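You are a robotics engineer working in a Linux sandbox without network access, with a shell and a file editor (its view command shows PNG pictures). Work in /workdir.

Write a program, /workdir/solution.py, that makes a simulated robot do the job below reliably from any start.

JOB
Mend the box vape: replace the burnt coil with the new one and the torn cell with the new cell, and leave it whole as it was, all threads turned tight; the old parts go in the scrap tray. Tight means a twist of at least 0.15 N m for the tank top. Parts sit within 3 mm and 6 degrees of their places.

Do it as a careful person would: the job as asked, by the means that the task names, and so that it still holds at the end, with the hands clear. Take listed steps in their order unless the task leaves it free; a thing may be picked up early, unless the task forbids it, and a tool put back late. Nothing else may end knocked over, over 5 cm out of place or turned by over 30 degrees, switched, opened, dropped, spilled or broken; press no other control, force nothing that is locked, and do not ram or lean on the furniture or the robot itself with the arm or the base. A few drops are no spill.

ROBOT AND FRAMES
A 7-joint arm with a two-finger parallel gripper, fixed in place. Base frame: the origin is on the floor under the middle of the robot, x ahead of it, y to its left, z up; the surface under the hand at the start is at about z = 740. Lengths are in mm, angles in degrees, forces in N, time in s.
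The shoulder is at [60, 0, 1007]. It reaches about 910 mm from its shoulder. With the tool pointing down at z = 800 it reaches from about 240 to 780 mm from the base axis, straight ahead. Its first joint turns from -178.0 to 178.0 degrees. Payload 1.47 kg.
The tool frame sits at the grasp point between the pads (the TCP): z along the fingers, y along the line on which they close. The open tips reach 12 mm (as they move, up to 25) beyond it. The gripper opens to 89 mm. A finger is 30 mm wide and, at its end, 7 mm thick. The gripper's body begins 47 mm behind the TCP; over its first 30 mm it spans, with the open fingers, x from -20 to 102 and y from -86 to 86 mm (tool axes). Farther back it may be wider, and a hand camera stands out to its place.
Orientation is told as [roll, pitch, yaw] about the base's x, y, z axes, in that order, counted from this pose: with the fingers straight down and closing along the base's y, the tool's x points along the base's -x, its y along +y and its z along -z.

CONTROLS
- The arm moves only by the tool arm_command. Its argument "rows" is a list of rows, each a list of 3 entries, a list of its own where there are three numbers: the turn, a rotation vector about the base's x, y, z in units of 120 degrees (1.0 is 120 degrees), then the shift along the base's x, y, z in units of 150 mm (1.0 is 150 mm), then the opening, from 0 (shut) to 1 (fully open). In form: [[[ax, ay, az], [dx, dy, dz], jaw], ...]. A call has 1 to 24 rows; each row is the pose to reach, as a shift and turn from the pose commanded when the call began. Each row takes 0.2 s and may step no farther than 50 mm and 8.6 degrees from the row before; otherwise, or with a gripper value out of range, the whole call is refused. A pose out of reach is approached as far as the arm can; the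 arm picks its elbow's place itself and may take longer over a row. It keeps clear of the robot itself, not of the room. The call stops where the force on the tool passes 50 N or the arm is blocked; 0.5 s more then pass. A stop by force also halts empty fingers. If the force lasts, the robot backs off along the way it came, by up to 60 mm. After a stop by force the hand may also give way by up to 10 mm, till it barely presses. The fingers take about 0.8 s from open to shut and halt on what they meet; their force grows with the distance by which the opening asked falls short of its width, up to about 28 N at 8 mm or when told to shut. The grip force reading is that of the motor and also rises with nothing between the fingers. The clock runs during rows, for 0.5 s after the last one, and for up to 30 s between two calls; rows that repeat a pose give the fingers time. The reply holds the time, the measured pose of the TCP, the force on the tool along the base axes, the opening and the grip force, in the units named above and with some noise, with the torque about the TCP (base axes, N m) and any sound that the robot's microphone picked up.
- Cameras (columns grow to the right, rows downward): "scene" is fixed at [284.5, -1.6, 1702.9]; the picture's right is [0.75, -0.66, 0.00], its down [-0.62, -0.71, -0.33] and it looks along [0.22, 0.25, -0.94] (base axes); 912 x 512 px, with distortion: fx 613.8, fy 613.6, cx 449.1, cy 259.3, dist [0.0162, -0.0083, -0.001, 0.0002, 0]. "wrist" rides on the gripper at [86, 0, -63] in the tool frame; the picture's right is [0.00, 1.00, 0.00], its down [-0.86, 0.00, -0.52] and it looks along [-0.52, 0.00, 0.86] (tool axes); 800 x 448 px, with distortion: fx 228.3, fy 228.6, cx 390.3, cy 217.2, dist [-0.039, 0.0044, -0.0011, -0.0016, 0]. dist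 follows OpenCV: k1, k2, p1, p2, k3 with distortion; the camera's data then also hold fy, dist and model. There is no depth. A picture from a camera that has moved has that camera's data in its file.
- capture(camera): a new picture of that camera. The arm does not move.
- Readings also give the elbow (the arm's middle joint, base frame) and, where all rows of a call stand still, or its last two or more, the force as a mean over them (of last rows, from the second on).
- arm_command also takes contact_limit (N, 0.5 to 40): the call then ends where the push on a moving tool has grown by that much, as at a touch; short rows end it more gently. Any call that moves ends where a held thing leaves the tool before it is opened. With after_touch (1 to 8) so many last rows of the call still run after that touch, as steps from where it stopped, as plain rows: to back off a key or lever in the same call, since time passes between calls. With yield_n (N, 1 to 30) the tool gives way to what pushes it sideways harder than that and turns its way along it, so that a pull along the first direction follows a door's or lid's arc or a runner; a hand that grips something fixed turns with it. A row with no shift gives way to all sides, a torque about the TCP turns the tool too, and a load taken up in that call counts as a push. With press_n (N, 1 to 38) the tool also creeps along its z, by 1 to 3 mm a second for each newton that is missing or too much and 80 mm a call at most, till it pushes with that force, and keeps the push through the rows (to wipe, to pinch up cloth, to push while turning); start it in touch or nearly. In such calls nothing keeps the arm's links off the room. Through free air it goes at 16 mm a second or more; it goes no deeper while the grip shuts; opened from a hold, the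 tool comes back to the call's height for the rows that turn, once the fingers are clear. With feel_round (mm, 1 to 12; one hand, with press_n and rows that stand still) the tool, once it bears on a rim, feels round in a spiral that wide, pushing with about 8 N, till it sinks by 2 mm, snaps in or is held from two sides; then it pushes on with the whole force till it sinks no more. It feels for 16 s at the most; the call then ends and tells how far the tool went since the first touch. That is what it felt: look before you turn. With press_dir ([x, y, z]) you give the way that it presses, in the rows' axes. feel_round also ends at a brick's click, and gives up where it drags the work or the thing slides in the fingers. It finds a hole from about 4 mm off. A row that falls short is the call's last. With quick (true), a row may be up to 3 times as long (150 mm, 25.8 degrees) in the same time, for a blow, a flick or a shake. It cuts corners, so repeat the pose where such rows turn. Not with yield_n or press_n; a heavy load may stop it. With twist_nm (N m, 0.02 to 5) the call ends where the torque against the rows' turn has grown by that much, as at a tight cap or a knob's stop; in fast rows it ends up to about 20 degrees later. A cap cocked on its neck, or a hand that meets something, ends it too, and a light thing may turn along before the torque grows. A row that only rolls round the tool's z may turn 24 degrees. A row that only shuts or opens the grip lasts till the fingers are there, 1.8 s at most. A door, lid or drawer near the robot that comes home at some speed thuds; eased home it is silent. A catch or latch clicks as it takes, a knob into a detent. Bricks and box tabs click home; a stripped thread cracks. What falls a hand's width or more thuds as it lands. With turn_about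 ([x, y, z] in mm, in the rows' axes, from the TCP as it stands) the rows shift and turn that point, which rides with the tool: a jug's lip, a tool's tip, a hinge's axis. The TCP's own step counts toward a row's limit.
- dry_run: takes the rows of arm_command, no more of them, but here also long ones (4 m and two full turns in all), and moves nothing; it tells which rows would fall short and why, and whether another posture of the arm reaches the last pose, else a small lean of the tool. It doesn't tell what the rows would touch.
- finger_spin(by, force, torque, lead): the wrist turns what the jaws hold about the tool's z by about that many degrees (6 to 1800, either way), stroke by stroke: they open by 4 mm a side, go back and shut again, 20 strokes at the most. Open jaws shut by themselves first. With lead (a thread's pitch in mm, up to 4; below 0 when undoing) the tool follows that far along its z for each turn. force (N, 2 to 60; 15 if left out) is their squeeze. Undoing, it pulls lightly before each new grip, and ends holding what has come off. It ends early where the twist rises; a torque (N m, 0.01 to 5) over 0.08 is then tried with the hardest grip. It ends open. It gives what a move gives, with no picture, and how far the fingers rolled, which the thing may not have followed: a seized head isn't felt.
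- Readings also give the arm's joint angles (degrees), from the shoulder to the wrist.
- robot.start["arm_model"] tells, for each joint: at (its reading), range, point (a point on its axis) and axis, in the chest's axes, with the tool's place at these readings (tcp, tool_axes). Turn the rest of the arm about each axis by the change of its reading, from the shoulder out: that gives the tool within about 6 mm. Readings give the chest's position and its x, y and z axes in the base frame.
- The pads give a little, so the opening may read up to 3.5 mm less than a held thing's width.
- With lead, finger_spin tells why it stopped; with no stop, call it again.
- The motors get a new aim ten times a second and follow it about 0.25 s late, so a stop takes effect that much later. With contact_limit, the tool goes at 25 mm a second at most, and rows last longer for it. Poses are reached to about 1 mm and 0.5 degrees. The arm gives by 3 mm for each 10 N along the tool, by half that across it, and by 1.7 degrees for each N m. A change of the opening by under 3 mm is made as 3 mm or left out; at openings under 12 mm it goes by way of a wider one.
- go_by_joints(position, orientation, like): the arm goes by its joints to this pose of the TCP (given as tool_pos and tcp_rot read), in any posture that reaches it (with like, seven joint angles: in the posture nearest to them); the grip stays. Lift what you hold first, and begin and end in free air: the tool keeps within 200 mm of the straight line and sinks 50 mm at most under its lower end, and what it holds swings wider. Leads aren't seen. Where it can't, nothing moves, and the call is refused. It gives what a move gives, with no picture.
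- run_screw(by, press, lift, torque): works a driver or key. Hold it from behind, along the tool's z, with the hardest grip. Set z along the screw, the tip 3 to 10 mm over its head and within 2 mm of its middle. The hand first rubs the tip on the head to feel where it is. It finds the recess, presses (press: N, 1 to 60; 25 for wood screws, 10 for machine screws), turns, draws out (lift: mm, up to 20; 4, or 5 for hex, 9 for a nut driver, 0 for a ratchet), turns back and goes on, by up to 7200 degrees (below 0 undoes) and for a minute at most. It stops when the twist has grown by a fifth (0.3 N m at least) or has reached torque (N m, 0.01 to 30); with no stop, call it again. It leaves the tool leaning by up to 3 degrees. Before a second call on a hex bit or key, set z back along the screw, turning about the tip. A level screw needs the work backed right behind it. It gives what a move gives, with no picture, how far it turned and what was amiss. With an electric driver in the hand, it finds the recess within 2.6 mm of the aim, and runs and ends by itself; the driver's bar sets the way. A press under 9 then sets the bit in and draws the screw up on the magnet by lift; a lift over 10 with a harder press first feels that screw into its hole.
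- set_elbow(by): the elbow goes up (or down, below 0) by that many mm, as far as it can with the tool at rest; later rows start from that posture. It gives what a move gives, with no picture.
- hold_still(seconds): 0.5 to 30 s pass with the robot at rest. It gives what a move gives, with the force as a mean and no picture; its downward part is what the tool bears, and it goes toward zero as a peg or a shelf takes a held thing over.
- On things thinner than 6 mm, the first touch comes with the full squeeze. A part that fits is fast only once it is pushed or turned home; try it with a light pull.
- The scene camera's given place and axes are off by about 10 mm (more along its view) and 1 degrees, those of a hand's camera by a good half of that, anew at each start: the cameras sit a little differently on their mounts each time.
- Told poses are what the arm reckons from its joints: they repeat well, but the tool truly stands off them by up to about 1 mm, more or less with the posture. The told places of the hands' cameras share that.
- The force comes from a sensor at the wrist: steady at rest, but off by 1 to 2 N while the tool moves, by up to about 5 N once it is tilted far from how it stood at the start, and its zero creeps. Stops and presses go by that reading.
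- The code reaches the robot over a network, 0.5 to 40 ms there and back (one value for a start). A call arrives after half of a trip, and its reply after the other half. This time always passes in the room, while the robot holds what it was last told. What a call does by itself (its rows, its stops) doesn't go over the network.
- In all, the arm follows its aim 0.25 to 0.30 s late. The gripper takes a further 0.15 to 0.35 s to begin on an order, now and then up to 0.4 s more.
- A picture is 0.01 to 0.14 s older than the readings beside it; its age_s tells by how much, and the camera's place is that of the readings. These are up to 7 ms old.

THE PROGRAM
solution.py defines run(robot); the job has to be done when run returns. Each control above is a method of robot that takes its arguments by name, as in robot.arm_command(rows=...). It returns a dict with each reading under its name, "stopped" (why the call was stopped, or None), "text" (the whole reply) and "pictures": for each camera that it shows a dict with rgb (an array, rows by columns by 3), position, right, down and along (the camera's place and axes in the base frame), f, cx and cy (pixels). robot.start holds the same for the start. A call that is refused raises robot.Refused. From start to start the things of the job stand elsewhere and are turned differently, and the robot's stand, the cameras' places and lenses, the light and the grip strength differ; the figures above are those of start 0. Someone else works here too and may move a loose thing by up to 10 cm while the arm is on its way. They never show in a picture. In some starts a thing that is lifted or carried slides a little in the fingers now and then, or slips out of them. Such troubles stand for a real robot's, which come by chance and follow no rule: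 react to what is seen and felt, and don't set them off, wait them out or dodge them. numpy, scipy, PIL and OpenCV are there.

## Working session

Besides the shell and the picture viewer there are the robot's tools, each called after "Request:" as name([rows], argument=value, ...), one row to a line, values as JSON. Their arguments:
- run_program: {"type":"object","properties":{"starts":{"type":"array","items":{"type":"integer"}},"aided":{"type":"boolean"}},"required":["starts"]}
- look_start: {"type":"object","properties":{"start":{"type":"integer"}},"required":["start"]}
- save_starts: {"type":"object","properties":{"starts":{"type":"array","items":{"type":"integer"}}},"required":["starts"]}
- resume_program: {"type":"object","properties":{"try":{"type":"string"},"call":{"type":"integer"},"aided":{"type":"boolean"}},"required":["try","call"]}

Start 0 reads:
time: 0.0
tool_pos: [370.9, 238.2, 1101.6]
tcp_rot: [0.0, 0.0, -0.1]
ft_force: [-0.1, 0.0, -0.2]
moment: [0.0, -0.01, 0.0]
grip_width: 88.8
grip_force: 0.1
joint angles: [47.9, -16.7, -8.7, 111.8, -2.5, 84.7, -140.2]
elbow: [43.0, -31.1, 1303.1]
chest position: [0.2, -0.1, 1006.9]
chest axes: [[1.0, 0.0, 0.0], [0.0, 1.0, 0.0], [0.0, 0.0, 1.0]]
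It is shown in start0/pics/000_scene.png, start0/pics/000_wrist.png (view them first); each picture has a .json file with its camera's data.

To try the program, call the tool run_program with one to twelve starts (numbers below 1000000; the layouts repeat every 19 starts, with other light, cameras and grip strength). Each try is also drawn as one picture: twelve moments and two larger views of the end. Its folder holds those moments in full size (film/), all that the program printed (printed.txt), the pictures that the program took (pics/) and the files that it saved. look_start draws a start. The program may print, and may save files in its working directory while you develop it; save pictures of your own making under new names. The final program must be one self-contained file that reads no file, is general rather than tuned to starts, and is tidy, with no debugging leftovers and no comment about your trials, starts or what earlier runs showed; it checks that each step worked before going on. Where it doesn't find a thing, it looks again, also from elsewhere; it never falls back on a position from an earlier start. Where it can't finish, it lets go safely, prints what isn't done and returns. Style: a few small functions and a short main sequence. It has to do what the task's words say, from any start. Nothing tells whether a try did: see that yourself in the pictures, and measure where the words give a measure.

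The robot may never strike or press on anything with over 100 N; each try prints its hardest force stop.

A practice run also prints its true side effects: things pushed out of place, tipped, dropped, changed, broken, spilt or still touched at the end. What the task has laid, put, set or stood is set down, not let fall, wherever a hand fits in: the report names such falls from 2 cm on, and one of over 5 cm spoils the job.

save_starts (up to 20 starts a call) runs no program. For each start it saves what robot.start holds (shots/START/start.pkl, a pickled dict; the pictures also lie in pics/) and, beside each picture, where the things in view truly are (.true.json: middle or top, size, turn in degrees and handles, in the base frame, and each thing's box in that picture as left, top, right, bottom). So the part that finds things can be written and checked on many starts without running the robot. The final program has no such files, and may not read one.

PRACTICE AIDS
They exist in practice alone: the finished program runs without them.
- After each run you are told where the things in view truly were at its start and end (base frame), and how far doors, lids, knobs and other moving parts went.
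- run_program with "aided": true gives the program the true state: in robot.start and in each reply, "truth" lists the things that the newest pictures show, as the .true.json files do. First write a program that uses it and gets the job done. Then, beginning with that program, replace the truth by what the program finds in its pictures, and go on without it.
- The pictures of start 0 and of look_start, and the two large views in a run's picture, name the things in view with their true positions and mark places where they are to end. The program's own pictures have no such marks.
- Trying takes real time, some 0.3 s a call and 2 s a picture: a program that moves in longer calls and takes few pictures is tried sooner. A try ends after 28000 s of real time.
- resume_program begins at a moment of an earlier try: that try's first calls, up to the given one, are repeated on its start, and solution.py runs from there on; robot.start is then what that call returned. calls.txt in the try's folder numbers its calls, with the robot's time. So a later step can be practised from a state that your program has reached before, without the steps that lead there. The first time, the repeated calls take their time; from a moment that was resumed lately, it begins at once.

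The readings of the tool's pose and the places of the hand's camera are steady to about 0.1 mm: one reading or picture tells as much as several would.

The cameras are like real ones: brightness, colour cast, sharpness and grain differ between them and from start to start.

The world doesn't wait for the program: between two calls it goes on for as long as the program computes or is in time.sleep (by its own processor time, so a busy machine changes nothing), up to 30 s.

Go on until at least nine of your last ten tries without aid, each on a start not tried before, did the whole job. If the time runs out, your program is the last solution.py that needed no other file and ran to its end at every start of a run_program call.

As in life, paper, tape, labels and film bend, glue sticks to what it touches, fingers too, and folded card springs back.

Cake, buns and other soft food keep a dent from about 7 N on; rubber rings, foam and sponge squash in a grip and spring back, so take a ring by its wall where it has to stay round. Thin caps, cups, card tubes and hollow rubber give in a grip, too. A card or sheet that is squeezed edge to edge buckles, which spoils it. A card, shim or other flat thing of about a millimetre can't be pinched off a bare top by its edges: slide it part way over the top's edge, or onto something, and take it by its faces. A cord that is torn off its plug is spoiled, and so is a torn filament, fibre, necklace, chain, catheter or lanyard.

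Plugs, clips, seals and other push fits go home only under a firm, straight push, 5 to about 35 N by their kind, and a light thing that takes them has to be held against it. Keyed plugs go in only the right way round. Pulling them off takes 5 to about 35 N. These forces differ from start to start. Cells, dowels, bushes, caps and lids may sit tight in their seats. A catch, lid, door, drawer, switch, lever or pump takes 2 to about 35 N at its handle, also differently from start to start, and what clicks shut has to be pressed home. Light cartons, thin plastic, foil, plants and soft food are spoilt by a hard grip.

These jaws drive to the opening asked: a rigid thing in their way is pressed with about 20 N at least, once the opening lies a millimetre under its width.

```bash
cd /workdir; ls -laR . | head -50; cat start0/pics/*.json; nproc; free -g; python3 -c "import cv2, scipy, numpy; print(cv2.__version__, scipy.__version__, numpy.__version__)"
```

```text
.:
total 16
drwxr-xr-x  4 agent agent 4096 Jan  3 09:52 .
drwxr-xr-x 22 root  root  4096 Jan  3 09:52 ..
drwxr-xr-x  2 agent agent 4096 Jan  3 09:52 pics
drwxr-xr-x  3 agent agent 4096 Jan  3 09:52 start0

./pics:
total 8
drwxr-xr-x 2 agent agent 4096 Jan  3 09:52 .
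drwxr-xr-x 4 agent agent 4096 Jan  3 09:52 ..

./start0:
total 12
drwxr-xr-x 3 agent agent 4096 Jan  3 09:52 .
drwxr-xr-x 4 agent agent 4096 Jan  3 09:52 ..
drwxr-xr-x 2 agent agent 4096 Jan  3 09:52 pics

./start0/pics:
total 1080
drwxr-xr-x 2 agent agent   4096 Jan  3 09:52 .
drwxr-xr-x 3 agent agent   4096 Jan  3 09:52 ..
-rw-r--r-- 1 agent agent    273 Jan  1  1970 000_scene.json
-rw-r--r-- 1 agent agent 589299 Jan  1  1970 000_scene.png
-rw-r--r-- 1 agent agent    273 Jan  1  1970 000_wrist.json
-rw-r--r-- 1 agent agent 498262 Jan  1  1970 000_wrist.png
{"position": [284.5, -1.6, 1702.9], "right": [0.7508, -0.6605, 0.0], "down": [-0.6228, -0.7079, -0.3332], "along": [0.2201, 0.2502, -0.9428], "f": 613.8, "cx": 449.1, "cy": 259.3, "fy": 613.6, "dist": [0.0162, -0.0083, -0.001, 0.0002, 0], "model": "radial", "age_s": 0.094}{"position": [284.8, 238.3, 1166.1], "right": [0.0019, 1.0, 0.0005], "down": [0.8555, -0.0019, 0.5178], "along": [0.5178, -0.0006, -0.8555], "f": 228.3, "cx": 390.3, "cy": 217.2, "fy": 228.6, "dist": [-0.039, 0.0044, -0.0011, -0.0016, 0], "model": "radial", "age_s": 0.036}2
               total        used        free      shared  buff/cache   available
Mem:               3           0           3           0           0           3
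Swap:              0           0           0
4.12.0 1.16.1 2.3.5
```

View /workdir/start0/pics/000_scene.png

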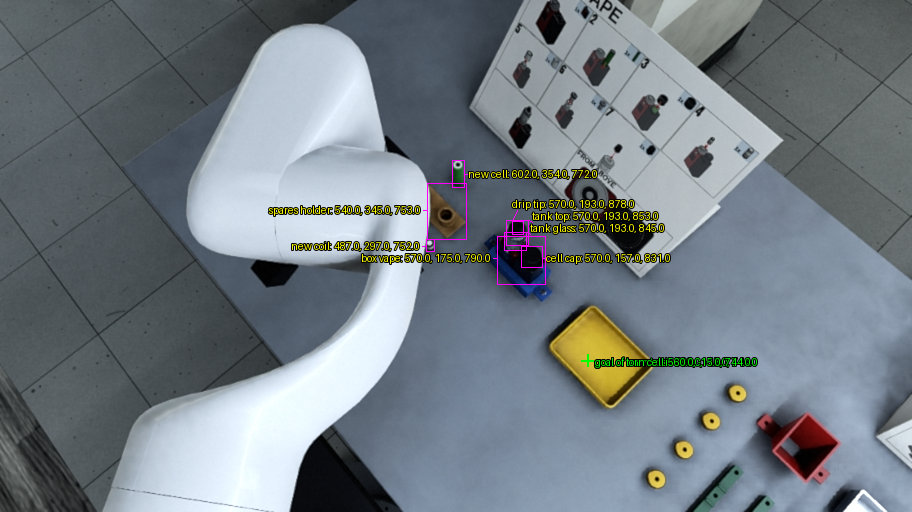

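View /workdir/start0/pics/000_wrist.png

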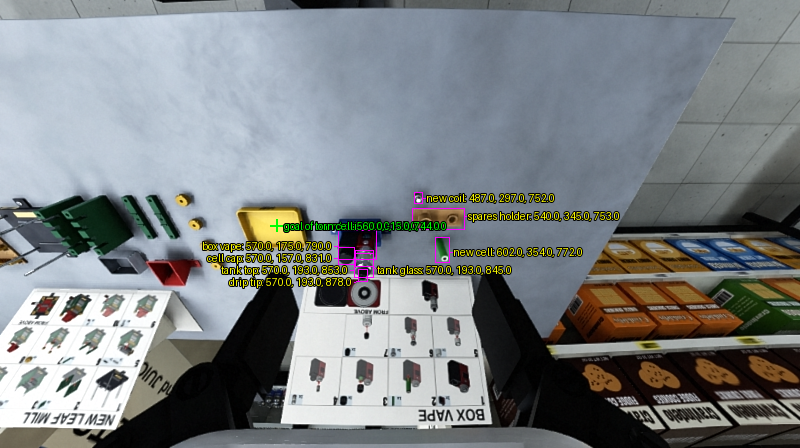

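Request:
save_starts(starts=[0,1,2,3,4,5,6,7,8,9,10,11,12,13,14,15,16,17,18])

```text
shots/0: start.pkl, pics/000_scene.true.json, pics/000_wrist.true.json
shots/1: start.pkl, pics/000_scene.true.json, pics/000_wrist.true.json
shots/2: start.pkl, pics/000_scene.true.json, pics/000_wrist.true.json
shots/3: start.pkl, pics/000_scene.true.json, pics/000_wrist.true.json
shots/4: start.pkl, pics/000_scene.true.json, pics/000_wrist.true.json
shots/5: start.pkl, pics/000_scene.true.json, pics/000_wrist.true.json
shots/6: start.pkl, pics/000_scene.true.json, pics/000_wrist.true.json
shots/7: start.pkl, pics/000_scene.true.json, pics/000_wrist.true.json
shots/8: start.pkl, pics/000_scene.true.json, pics/000_wrist.true.json
shots/9: start.pkl, pics/000_scene.true.json, pics/000_wrist.true.json
shots/10: start.pkl, pics/000_scene.true.json, pics/000_wrist.true.json
shots/11: start.pkl, pics/000_scene.true.json, pics/000_wrist.true.json
shots/12: start.pkl, pics/000_scene.true.json, pics/000_wrist.true.json
shots/13: start.pkl, pics/000_scene.true.json, pics/000_wrist.true.json
shots/14: start.pkl, pics/000_scene.true.json, pics/000_wrist.true.json
shots/15: start.pkl, pics/000_scene.true.json, pics/000_wrist.true.json
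shots/16: start.pkl, pics/000_scene.true.json, pics/000_wrist.true.json
shots/17: start.pkl, pics/000_scene.true.json, pics/000_wrist.true.json
shots/18: start.pkl, pics/000_scene.true.json, pics/000_wrist.true.json
```

Request:
look_start(start=1)

```text
time: 0.0
tool_pos: [382.3, -261.4, 1073.1]
tcp_rot: [0.0, 0.1, 0.0]
ft_force: [0.0, 0.0, -0.1]
moment: [0.0, 0.0, 0.0]
grip_width: 88.8
grip_force: 0.1
joint angles: [-36.1, -12.4, -2.5, 112.6, -0.6, 79.9, 141.5]
elbow: [49.0, 4.9, 1304.0]
chest position: [0.2, 0.2, 1006.7]
chest axes: [[1.0, -0.0004, 0.0], [0.0004, 1.0, 0.0], [0.0, 0.0, 1.0]]
pictures: runs/002_start1/pics/000_scene.png, runs/002_start1/pics/000_wrist.png
```

View /workdir/runs/002_start1/pics/000_scene.png

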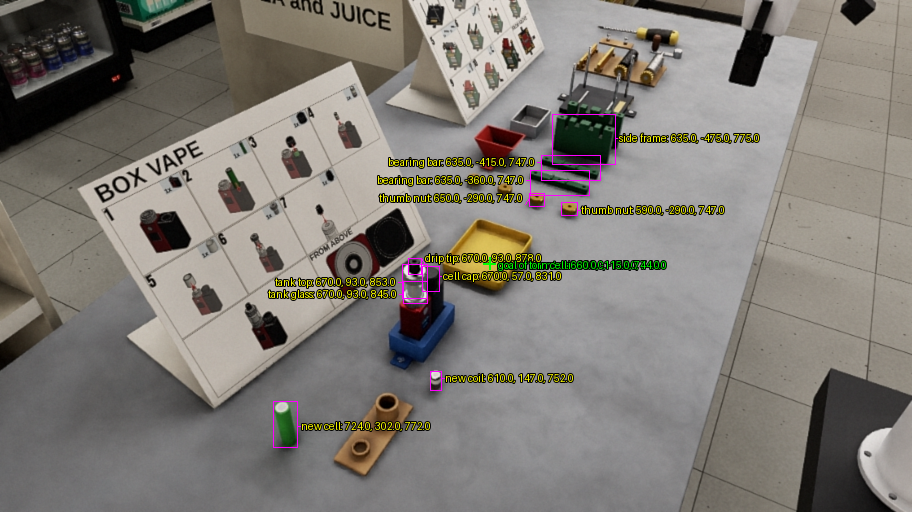

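```bash
cd /workdir; cat shots/0/pics/000_scene.true.json; echo; cat shots/0/pics/000_wrist.true.json; echo; python3 -c "
import pickle
d=pickle.load(open('shots/0/start.pkl','rb'))
for k,v in d.items():
    if k=='pictures':
        for c,p in v.items(): print(c,{a:(b if a!='rgb' else b.shape) for a,b in p.items()})
    else: print(k,v)
"
```

```text
{"time_s": 0.0, "things": [{"name": "new coil", "centre": [487.0, 297.0, 752.0], "size": [13.0, 13.0, 24.0], "yaw": 45.0, "tilt": 0, "foot_top_z": [740.0, 764.0], "box": [426, 239, 434, 251]}, {"name": "tank glass", "centre": [570.0, 193.0, 845.0], "size": [30.0, 30.0, 30.0], "yaw": -90.0, "tilt": 0, "foot_top_z": [830.0, 860.0], "box": [504, 232, 526, 250]}, {"name": "new cell", "centre": [602.0, 354.0, 772.0], "size": [18.0, 18.0, 65.0], "yaw": 128.0, "tilt": 0, "foot_top_z": [740.0, 805.0], "box": [452, 160, 464, 187]}, {"name": "tank top", "centre": [570.0, 193.0, 853.0], "size": [30.0, 30.0, 40.0], "yaw": -90.0, "tilt": 0, "foot_top_z": [833.0, 873.0], "box": [506, 220, 528, 245]}, {"name": "drip tip", "centre": [570.0, 193.0, 878.0], "size": [16.0, 16.0, 19.0], "yaw": -90.0, "tilt": 0, "foot_top_z": [868.0, 887.0], "box": [512, 221, 523, 234]}, {"name": "cell cap", "centre": [570.0, 157.0, 831.0], "size": [28.0, 28.0, 21.0], "yaw": -90.0, "tilt": 0, "foot_top_z": [820.0, 841.0], "box": [521, 246, 542, 267]}, {"name": "scrap", "top": [560.0, -15.0, 744.0], "size": [124.0, 94.0], "yaw": -90.0}, {"name": "box vape", "centre": [570.0, 175.0, 790.0], "size": [72.0, 30.0, 85.0], "yaw": -90.0, "tilt": 0, "foot_top_z": [748.0, 833.0], "box": [497, 236, 545, 284]}, {"name": "spares holder", "centre": [540.0, 345.0, 753.0], "size": [110.0, 45.0, 27.0], "yaw": -90.0, "tilt": 0, "foot_top_z": [740.0, 767.0], "box": [427, 183, 466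, 239]}]}
{"time_s": 0.0, "things": [{"name": "new coil", "centre": [487.0, 297.0, 752.0], "size": [13.0, 13.0, 24.0], "yaw": 45.0, "tilt": 0, "foot_top_z": [740.0, 764.0], "box": [414, 192, 422, 203]}, {"name": "tank glass", "centre": [570.0, 193.0, 845.0], "size": [30.0, 30.0, 30.0], "yaw": -90.0, "tilt": 0, "foot_top_z": [830.0, 860.0], "box": [355, 250, 373, 266]}, {"name": "new cell", "centre": [602.0, 354.0, 772.0], "size": [18.0, 18.0, 65.0], "yaw": 128.0, "tilt": 0, "foot_top_z": [740.0, 805.0], "box": [435, 237, 449, 262]}, {"name": "tank top", "centre": [570.0, 193.0, 853.0], "size": [30.0, 30.0, 40.0], "yaw": -90.0, "tilt": 0, "foot_top_z": [833.0, 873.0], "box": [354, 253, 373, 277]}, {"name": "drip tip", "centre": [570.0, 193.0, 878.0], "size": [16.0, 16.0, 19.0], "yaw": -90.0, "tilt": 0, "foot_top_z": [868.0, 887.0], "box": [358, 269, 367, 281]}, {"name": "cell cap", "centre": [570.0, 157.0, 831.0], "size": [28.0, 28.0, 21.0], "yaw": -90.0, "tilt": 0, "foot_top_z": [820.0, 841.0], "box": [338, 247, 354, 264]}, {"name": "scrap", "top": [560.0, -15.0, 744.0], "size": [124.0, 94.0], "yaw": -90.0}, {"name": "box vape", "centre": [570.0, 175.0, 790.0], "size": [72.0, 30.0, 85.0], "yaw": -90.0, "tilt": 0, "foot_top_z": [748.0, 833.0], "box": [338, 230, 376, 259]}, {"name": "spares holder", "centre": [540.0, 345.0, 753.0], "size": [110.0, 45.0, 27.0], "yaw": -90.0, "tilt": 0, "foot_top_z": [740.0, 767.0], "box": [412, 208, 464, 229]}]}
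stopped None
text time: 0.0
tool_pos: [370.9, 238.2, 1101.6]
tcp_rot: [0.0, 0.0, -0.1]
ft_force: [-0.1, 0.0, -0.2]
moment: [0.0, -0.01, 0.0]
grip_width: 88.8
grip_force: 0.1
joint angles: [47.9, -16.7, -8.7, 111.8, -2.5, 84.7, -140.2]
elbow: [43.0, -31.1, 1303.1]
chest position: [0.2, -0.1, 1006.9]
chest axes: [[1.0, 0.0, 0.0], [0.0, 1.0, 0.0], [0.0, 0.0, 1.0]]
time 0.0
tool_pos [370.9, 238.2, 1101.6]
tcp_rot [0.0, 0.0, -0.1]
ft_force [-0.1, 0.0, -0.2]
moment [0.0, -0.01, 0.0]
grip_width 88.8
grip_force 0.1
joint angles [47.9, -16.7, -8.7, 111.8, -2.5, 84.7, -140.2]
elbow [43.0, -31.1, 1303.1]
chest position [0.2, -0.1, 1006.9]
chest axes [[1.0, 0.0, 0.0], [0.0, 1.0, 0.0], [0.0, 0.0, 1.0]]
scene {'position': array([ 2.8450e+02, -1.6000e+00,  1.7029e+03]), 'right': array([ 0.7508, -0.6605,  0.    ]), 'down': array([-0.6228, -0.7079, -0.3332]), 'along': array([ 0.2201,  0.2502, -0.9428]), 'f': 613.8, 'cx': 449.1, 'cy': 259.3, 'fy': 613.6, 'dist': array([ 0.0162, -0.0083, -0.001 ,  0.0002,  0.    ]), 'model': 'radial', 'age_s': 0.094, 'rgb': (512, 912, 3)}
wrist {'position': array([ 284.8,  238.3, 1166.1]), 'right': array([1.9e-03, 1.0e+00, 5.0e-04]), 'down': array([ 0.8555, -0.0019,  0.5178]), 'along': array([ 5.178e-01, -6.000e-04, -8.555e-01]), 'f': 228.3, 'cx': 390.3, 'cy': 217.2, 'fy': 228.6, 'dist': array([-0.039 ,  0.0044, -0.0011, -0.0016,  0.    ]), 'model': 'radial', 'age_s': 0.036, 'rgb': (448, 800, 3)}
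arm_model {'at': [47.87, -16.69, -8.67, 111.76, -2.47, 84.71, -140.15], 'range': [[-175.0, 175.0], [-116.0, 118.0], [-175.0, 175.0], [-3.0, 181.0], [-175.0, 175.0], [-95.0, 178.0], [-175.0, 175.0]], 'point': [[60.0, 0.0, 0.0], [60.0, 0.0, 0.0], [3.5, -62.4, 280.7], [42.8, -30.9, 295.6], [312.4, 189.3, 341.4], [312.4, 189.3, 341.4], [370.9, 238.1, 244.5]], 'axis': [[0.0, 0.0, 1.0], [-0.7417, 0.6708, 0.0], [-0.1927, -0.213, 0.9579], [-0.6363, 0.7702, 0.0433], [0.7652, 0.6373, -0.0913], [-0.6399, 0.7684, 0.0004], [0.0004, 0.0008, -1.0]], 'slides': [False, False, False, False, False, False, False], 'tcp': [370.9, 238.2, 94.7], 'tool_axes': [[-1.0, 0.001, -0.0004], [0.001, 1.0, 0.0008], [0.0004, 0.0008, -1.0]]}
```

```bash
cd /workdir; cat > tab.py <<'E'
import pickle,json,numpy as np
for s in range(19):
    d=pickle.load(open(f'shots/{s}/start.pkl','rb'))
    T={}
    for c in ('scene','wrist'):
        for t in json.load(open(f'shots/{s}/pics/000_{c}.true.json'))['things']:
            T.setdefault(t['name'],t)
    p=d['pictures']
    print(s,d['tool_pos'],d['tcp_rot'],'cam',p['scene']['position'],p['scene']['along'],p['scene']['f'],p['scene']['rgb'].shape,'wr',p['wrist']['f'],p['wrist']['rgb'].shape, d['joint angles'])
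    for n in ['box vape','tank top','cell cap','new coil','new cell','spares holder','scrap']:
        t=T.get(n)
        if t: print('    ',n,t.get('centre',t.get('top')),t['size'],t['yaw'],t.get('tilt'))
        else: print('    ',n,None)
    print('    others',[n for n in T if n not in ['box vape','tank top','cell cap','new coil','new cell','spares holder','scrap','tank glass','drip tip']])
E
python3 tab.py
python3 - <<'E'
import pickle,cv2,numpy as np
for cam in ('scene','wrist'):
  for k in range(0,19,6):
    ims=[]
    for s in range(k,k+6):
        if s<19:
            d=pickle.load(open(f'/workdir/shots/{s}/start.pkl','rb'))
            im=cv2.resize(d['pictures'][cam]['rgb'][:,:,::-1],(912,512)).copy()
            cv2.putText(im,str(s),(10,30),0,1,(0,0,255),2)
        else: im=np.zeros((512,912,3),np.uint8)
        ims.append(im)
    cv2.imwrite(f'/workdir/pics/m_{cam}_{k}.png',np.vstack([np.hstack(ims[i:i+2]) for i in (0,2,4)]))
E
```

```text
0 [370.9, 238.2, 1101.6] [0.0, 0.0, -0.1] cam [ 2.8450e+02 -1.6000e+00  1.7029e+03] [ 0.2201  0.2502 -0.9428] 613.8 (512, 912, 3) wr 228.3 (448, 800, 3) [47.9, -16.7, -8.7, 111.8, -2.5, 84.7, -140.2]
     box vape [570.0, 175.0, 790.0] [72.0, 30.0, 85.0] -90.0 0
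     tank top [570.0, 193.0, 853.0] [30.0, 30.0, 40.0] -90.0 0
     cell cap [570.0, 157.0, 831.0] [28.0, 28.0, 21.0] -90.0 0
     new coil [487.0, 297.0, 752.0] [13.0, 13.0, 24.0] 45.0 0
     new cell [602.0, 354.0, 772.0] [18.0, 18.0, 65.0] 128.0 0
     spares holder [540.0, 345.0, 753.0] [110.0, 45.0, 27.0] -90.0 0
     scrap [560.0, -15.0, 744.0] [124.0, 94.0] -90.0 None
    others []
1 [382.3, -261.4, 1073.1] [0.0, 0.1, 0.0] cam [ 334.3  647.8 1441.8] [ 0.3538 -0.6815 -0.6406] 686.5 (512, 912, 3) wr 228.3 (448, 800, 3) [-36.1, -12.4, -2.5, 112.6, -0.6, 79.9, 141.5]
     box vape None
     tank top [670.0, 93.0, 853.0] [30.0, 30.0, 40.0] -90.0 0
     cell cap [670.0, 57.0, 831.0] [28.0, 28.0, 21.0] -90.0 0
     new coil [610.0, 147.0, 752.0] [13.0, 13.0, 24.0] 69.0 0
     new cell [724.0, 302.0, 772.0] [18.0, 18.0, 65.0] -52.0 0
     spares holder None
     scrap [660.0, -115.0, 744.0] [124.0, 94.0] -90.0 None
    others ['thumb nut', 'bearing bar', 'side frame']
2 [402.2, -229.0, 1054.5] [0.0, 0.0, 0.0] cam [ 200.8  201.5 1701.4] [ 0.3982 -0.042  -0.9163] 686.5 (512, 912, 3) wr 228.3 (448, 800, 3) [-40.8, -13.2, 6.2, 116.4, 1.5, 76.8, 144.9]
     box vape None
     tank top [570.0, 193.0, 853.0] [30.0, 30.0, 40.0] -90.0 0
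     cell cap [570.0, 157.0, 831.0] [28.0, 28.0, 21.0] -90.0 0
     new coil [617.0, 287.0, 752.0] [13.0, 13.0, 24.0] -41.0 0
     new cell [701.0, 387.0, 772.0] [18.0, 18.0, 65.0] 18.0 0
     spares holder None
     scrap [560.0, -15.0, 744.0] [124.0, 94.0] -90.0 None
    others ['thumb nut', 'bearing bar', 'side frame', 'mill hopper', 'scrap tray']
3 [380.3, -63.9, 1125.2] [0.0, 0.0, -0.1] cam [ 327.3 -835.2 1354.9] [ 0.2323  0.7863 -0.5726] 619.0 (512, 912, 3) wr 228.3 (448, 800, 3) [-94.6, -54.9, 43.6, 113.8, 36.4, 108.0, 127.0]
     box vape [620.0, -175.0, 790.0] [72.0, 30.0, 85.0] -90.0 0
     tank top [620.0, -157.0, 853.0] [30.0, 30.0, 40.0] -90.0 0
     cell cap [620.0, -193.0, 831.0] [28.0, 28.0, 21.0] -90.0 0
     new coil [516.0, -172.0, 752.0] [13.0, 13.0, 24.0] -50.0 0
     new cell [701.0, 76.0, 772.0] [18.0, 18.0, 65.0] 161.0 0
     spares holder [590.0, -5.0, 753.0] [110.0, 45.0, 27.0] -90.0 0
     scrap [610.0, -365.0, 744.0] [124.0, 94.0] -90.0 None
    others []
4 [391.5, 11.6, 1072.0] [0.0, 0.0, 0.0] cam [ 243.6  193.5 1691.8] [ 0.3239 -0.012  -0.946 ] 648.6 (512, 912, 3) wr 228.3 (448, 800, 3) [82.6, -57.5, -47.1, 122.9, -38.9, 101.0, -136.2]
     box vape [620.0, 125.0, 790.0] [72.0, 30.0, 85.0] -90.0 0
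     tank top [620.0, 143.0, 853.0] [30.0, 30.0, 40.0] -90.0 0
     cell cap [620.0, 107.0, 831.0] [28.0, 28.0, 21.0] -90.0 0
     new coil [519.0, 346.0, 752.0] [13.0, 13.0, 24.0] 59.0 0
     new cell [507.0, 274.0, 772.0] [18.0, 18.0, 65.0] -113.0 0
     spares holder None
     scrap [610.0, -65.0, 744.0] [124.0, 94.0] -90.0 None
    others ['scrap tray', 'thumb nut']
5 [400.2, 301.1, 1135.2] [0.0, 0.0, -0.1] cam [ 381.  -118.2 1683.8] [ 0.1408  0.3572 -0.9233] 686.5 (512, 912, 3) wr 228.3 (448, 800, 3) [41.1, -3.1, 0.4, 92.8, 0.0, 90.4, -138.5]
     box vape [620.0, 175.0, 790.0] [72.0, 30.0, 85.0] -90.0 0
     tank top [620.0, 193.0, 853.0] [30.0, 30.0, 40.0] -90.0 0
     cell cap [620.0, 157.0, 831.0] [28.0, 28.0, 21.0] -90.0 0
     new coil [467.0, 354.0, 752.0] [13.0, 13.0, 24.0] -69.0 0
     new cell [701.0, 294.0, 772.0] [18.0, 18.0, 65.0] 166.0 0
     spares holder [590.0, 345.0, 753.0] [110.0, 45.0, 27.0] -90.0 0
     scrap [610.0, -15.0, 744.0] [124.0, 94.0] -90.0 None
    others []
6 [374.2, 274.2, 1117.5] [0.0, 0.0, 0.0] cam [ 223.     4.2 1691. ] [ 0.3075  0.05   -0.9502] 686.5 (512, 912, 3) wr 228.3 (448, 800, 3) [40.3, -11.1, 0.7, 104.0, 0.1, 87.1, -139.0]
     box vape [570.0, 75.0, 790.0] [72.0, 30.0, 85.0] -90.0 0
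     tank top [570.0, 93.0, 853.0] [30.0, 30.0, 40.0] -90.0 0
     cell cap [570.0, 57.0, 831.0] [28.0, 28.0, 21.0] -90.0 0
     new coil [455.0, 169.0, 752.0] [13.0, 13.0, 24.0] -2.0 0
     new cell [523.0, -12.0, 772.0] [18.0, 18.0, 65.0] 88.0 0
     spares holder [540.0, 245.0, 753.0] [110.0, 45.0, 27.0] -90.0 0
     scrap [560.0, -115.0, 744.0] [124.0, 94.0] -90.0 None
    others []
7 [468.0, 256.6, 1141.3] [0.0, 0.0, -0.1] cam [ 324.8 -134.4 1769.5] [ 0.2045  0.101  -0.9737] 671.8 (512, 912, 3) wr 228.3 (448, 800, 3) [23.9, 2.9, 8.7, 84.8, -0.4, 92.3, -147.4]
     box vape [570.0, 75.0, 790.0] [72.0, 30.0, 85.0] -90.0 0
     tank top [570.0, 93.0, 853.0] [30.0, 30.0, 40.0] -90.0 0
     cell cap [570.0, 57.0, 831.0] [28.0, 28.0, 21.0] -90.0 0
     new coil [394.0, 144.0, 752.0] [13.0, 13.0, 24.0] 48.0 0
     new cell [507.0, -82.0, 772.0] [18.0, 18.0, 65.0] -104.0 0
     spares holder [540.0, 245.0, 753.0] [110.0, 45.0, 27.0] -90.0 0
     scrap [488.0, 99.0, 744.0] [124.0, 94.0] -87.0 None
    others ['scrap tray']
8 [72.3, 510.7, 1070.8] [0.1, 0.0, 0.0] cam [ 186.5  437.1 1718. ] [ 0.2645  0.0291 -0.964 ] 676.7 (512, 912, 3) wr 228.3 (448, 800, 3) [88.4, 6.3, 0.2, 92.4, 0.0, 81.2, -91.4]
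     box vape None
     tank top [479.0, 469.0, 853.0] [30.0, 30.0, 40.0] -45.0 0
     cell cap [504.0, 443.0, 831.0] [28.0, 28.0, 21.0] -45.0 0
     new coil [384.0, 596.0, 752.0] [13.0, 13.0, 24.0] -77.0 0
     new cell [482.0, 371.0, 772.0] [18.0, 18.0, 65.0] 48.0 0
     spares holder [350.0, 555.0, 753.0] [110.0, 45.0, 27.0] -45.0 0
     scrap [619.0, 315.0, 744.0] [124.0, 94.0] -45.0 None
    others []
9 [355.1, 399.0, 1121.0] [0.0, 0.0, 0.0] cam [ 327.6   14.  1683.5] [ 0.2121  0.2775 -0.937 ] 686.5 (512, 912, 3) wr 228.3 (448, 800, 3) [53.0, 4.7, 0.5, 86.0, -0.1, 89.2, -126.4]
     box vape [620.0, 275.0, 790.0] [72.0, 30.0, 85.0] -90.0 0
     tank top [620.0, 293.0, 853.0] [30.0, 30.0, 40.0] -90.0 0
     cell cap [620.0, 257.0, 831.0] [28.0, 28.0, 21.0] -90.0 0
     new coil [433.0, 336.0, 746.0] [13.0, 13.0, 24.0] -100.0 90
     new cell [643.0, 353.0, 772.0] [18.0, 18.0, 65.0] 132.0 0
     spares holder [471.0, 325.0, 753.0] [110.0, 45.0, 27.0] -100.0 0
     scrap [610.0, 85.0, 744.0] [124.0, 94.0] -90.0 None
    others []
10 [404.4, -124.6, 1098.2] [0.1, -0.1, -0.2] cam [ 431.9  242.2 1721.3] [ 0.1501 -0.0291 -0.9882] 543.6 (512, 912, 3) wr 228.3 (448, 800, 3) [-95.0, -42.6, 49.4, 114.5, 31.2, 95.5, 129.2]
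     box vape None
     tank top [670.0, 193.0, 853.0] [30.0, 30.0, 40.0] -90.0 0
     cell cap [670.0, 157.0, 831.0] [28.0, 28.0, 21.0] -90.0 0
     new coil [657.0, 270.0, 752.0] [13.0, 13.0, 24.0] -120.0 0
     new cell [562.0, 289.0, 777.0] [18.0, 18.0, 65.0] -103.0 0
     spares holder None
     scrap [660.0, -15.0, 744.0] [124.0, 94.0] -90.0 None
    others ['thumb nut', 'bearing bar', 'scrap tray']
11 [396.9, 11.4, 1073.1] [0.0, 0.0, -0.1] cam [ 353.9  288.  1744. ] [ 0.2068  0.0178 -0.9782] 571.9 (512, 912, 3) wr 228.3 (448, 800, 3) [80.5, -54.5, -47.5, 122.4, -37.4, 98.9, -138.5]
     box vape None
     tank top [620.0, 343.0, 853.0] [30.0, 30.0, 40.0] -90.0 0
     cell cap [620.0, 307.0, 831.0] [28.0, 28.0, 21.0] -90.0 0
     new coil [496.0, 170.0, 752.0] [13.0, 13.0, 24.0] -166.0 0
     new cell [565.0, 388.0, 772.0] [18.0, 18.0, 65.0] 0.0 0
     spares holder None
     scrap [610.0, 135.0, 744.0] [124.0, 94.0] -90.0 None
    others ['thumb nut', 'bearing bar', 'scrap tray', 'side frame']
12 [413.9, 337.6, 1081.9] [0.0, 0.0, 0.0] cam [ 235.6   68.7 1726.4] [ 0.3106  0.0702 -0.9479] 686.5 (512, 912, 3) wr 228.3 (448, 800, 3) [42.0, 2.1, 1.7, 95.6, -0.1, 82.3, -136.3]
     box vape [570.0, 75.0, 790.0] [72.0, 30.0, 85.0] -90.0 0
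     tank top [570.0, 93.0, 853.0] [30.0, 30.0, 40.0] -90.0 0
     cell cap [570.0, 57.0, 831.0] [28.0, 28.0, 21.0] -90.0 0
     new coil [647.0, 353.0, 752.0] [13.0, 13.0, 24.0] -109.0 0
     new cell [426.0, 110.0, 772.0] [18.0, 18.0, 65.0] -131.0 0
     spares holder [540.0, 245.0, 753.0] [110.0, 45.0, 27.0] -90.0 0
     scrap [560.0, -115.0, 744.0] [124.0, 94.0] -90.0 None
    others []
13 [415.5, -215.1, 1126.0] [0.0, 0.0, 0.0] cam [ 187.7  145.9 1708.8] [ 0.3569  0.0175 -0.934 ] 686.5 (512, 912, 3) wr 228.3 (448, 800, 3) [-43.1, -11.4, 10.4, 102.7, 2.0, 88.5, 147.0]
     box vape None
     tank top [570.0, 143.0, 853.0] [30.0, 30.0, 40.0] -90.0 0
     cell cap [570.0, 107.0, 831.0] [28.0, 28.0, 21.0] -90.0 0
     new coil [508.0, 71.0, 752.0] [13.0, 13.0, 24.0] 68.0 0
     new cell [497.0, 449.0, 772.0] [18.0, 18.0, 65.0] 110.0 0
     spares holder None
     scrap [560.0, -65.0, 744.0] [124.0, 94.0] -90.0 None
    others ['thumb nut', 'bearing bar', 'side frame', 'scrap tray']
14 [389.9, -20.3, 1099.4] [0.0, 0.0, 0.0] cam [ 175.4  174.2 1698.9] [ 0.3543  0.1956 -0.9144] 686.5 (512, 912, 3) wr 228.3 (448, 800, 3) [-91.8, -61.3, 45.5, 117.4, 41.4, 108.9, 130.2]
     box vape [570.0, 225.0, 790.0] [72.0, 30.0, 85.0] -90.0 0
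     tank top [570.0, 243.0, 853.0] [30.0, 30.0, 40.0] -90.0 0
     cell cap [570.0, 207.0, 831.0] [28.0, 28.0, 21.0] -90.0 0
     new coil [624.0, 295.0, 752.0] [13.0, 13.0, 24.0] 30.0 0
     new cell [489.0, 555.0, 772.0] [18.0, 18.0, 65.0] -50.0 0
     spares holder None
     scrap [560.0, 35.0, 744.0] [124.0, 94.0] -90.0 None
    others ['thumb nut', 'scrap tray', 'bearing bar']
15 [405.4, 309.5, 1103.6] [-0.1, -0.1, -0.2] cam [ 330.3    7.6 1686. ] [ 0.2351  0.1999 -0.9512] 575.9 (512, 912, 3) wr 228.3 (448, 800, 3) [41.5, -2.4, 0.4, 97.2, -0.1, 85.2, -137.9]
     box vape [620.0, 175.0, 790.0] [72.0, 30.0, 85.0] -90.0 0
     tank top [620.0, 193.0, 853.0] [30.0, 30.0, 40.0] -90.0 0
     cell cap [620.0, 157.0, 831.0] [28.0, 28.0, 21.0] -90.0 0
     new coil [514.0, 380.0, 752.0] [13.0, 13.0, 24.0] -148.0 0
     new cell [597.0, 434.0, 772.0] [18.0, 18.0, 65.0] -14.0 0
     spares holder [590.0, 345.0, 753.0] [110.0, 45.0, 27.0] -90.0 0
     scrap [610.0, -15.0, 744.0] [124.0, 94.0] -90.0 None
    others []
16 [406.4, 346.3, 1078.7] [0.0, 0.0, 0.0] cam [ 187.4  790.9 1381.2] [ 0.41   -0.6852 -0.602 ] 686.5 (512, 912, 3) wr 228.3 (448, 800, 3) [43.5, 2.2, 1.6, 96.0, 0.0, 81.7, -134.9]
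     box vape [570.0, 275.0, 790.0] [72.0, 30.0, 85.0] -90.0 0
     tank top [570.0, 293.0, 853.0] [30.0, 30.0, 40.0] -90.0 0
     cell cap [570.0, 257.0, 831.0] [28.0, 28.0, 21.0] -90.0 0
     new coil [620.0, 344.0, 752.0] [13.0, 13.0, 24.0] 152.0 0
     new cell [417.0, 335.0, 749.0] [18.0, 18.0, 65.0] -55.0 90
     spares holder [480.0, 381.0, 753.0] [110.0, 45.0, 27.0] -72.0 0
     scrap [560.0, 85.0, 744.0] [124.0, 94.0] -90.0 None
    others []
17 [99.2, 430.3, 1077.9] [0.1, -0.1, 0.0] cam [ 172.   242.2 1691.7] [ 0.2617  0.1698 -0.9501] 599.4 (512, 912, 3) wr 228.3 (448, 800, 3) [84.0, -9.2, 0.8, 108.7, 0.0, 80.4, -95.3]
     box vape None
     tank top [479.0, 469.0, 853.0] [30.0, 30.0, 40.0] -45.0 0
     cell cap [504.0, 443.0, 831.0] [28.0, 28.0, 21.0] -45.0 0
     new coil [325.0, 446.0, 752.0] [13.0, 13.0, 24.0] 32.0 0
     new cell [284.0, 513.0, 772.0] [18.0, 18.0, 65.0] 48.0 0
     spares holder [350.0, 555.0, 753.0] [110.0, 45.0, 27.0] -45.0 0
     scrap [619.0, 315.0, 744.0] [124.0, 94.0] -45.0 None
    others []
18 [404.1, 270.7, 1077.4] [0.0, -0.1, -0.1] cam [ 289.1  -27.2 1740.9] [ 0.2144  0.0416 -0.9759] 686.5 (512, 912, 3) wr 228.3 (448, 800, 3) [38.6, -8.0, -0.3, 107.5, -0.1, 80.5, -141.6]
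     box vape [570.0, 75.0, 790.0] [72.0, 30.0, 85.0] -90.0 0
     tank top [570.0, 93.0, 853.0] [30.0, 30.0, 40.0] -90.0 0
     cell cap [570.0, 57.0, 831.0] [28.0, 28.0, 21.0] -90.0 0
     new coil [397.0, 248.0, 752.0] [13.0, 13.0, 24.0] 50.0 0
     new cell [501.0, 22.0, 772.0] [18.0, 18.0, 65.0] 92.0 0
     spares holder [540.0, 245.0, 753.0] [110.0, 45.0, 27.0] -90.0 0
     scrap [560.0, -115.0, 744.0] [124.0, 94.0] -90.0 None
    others []
```

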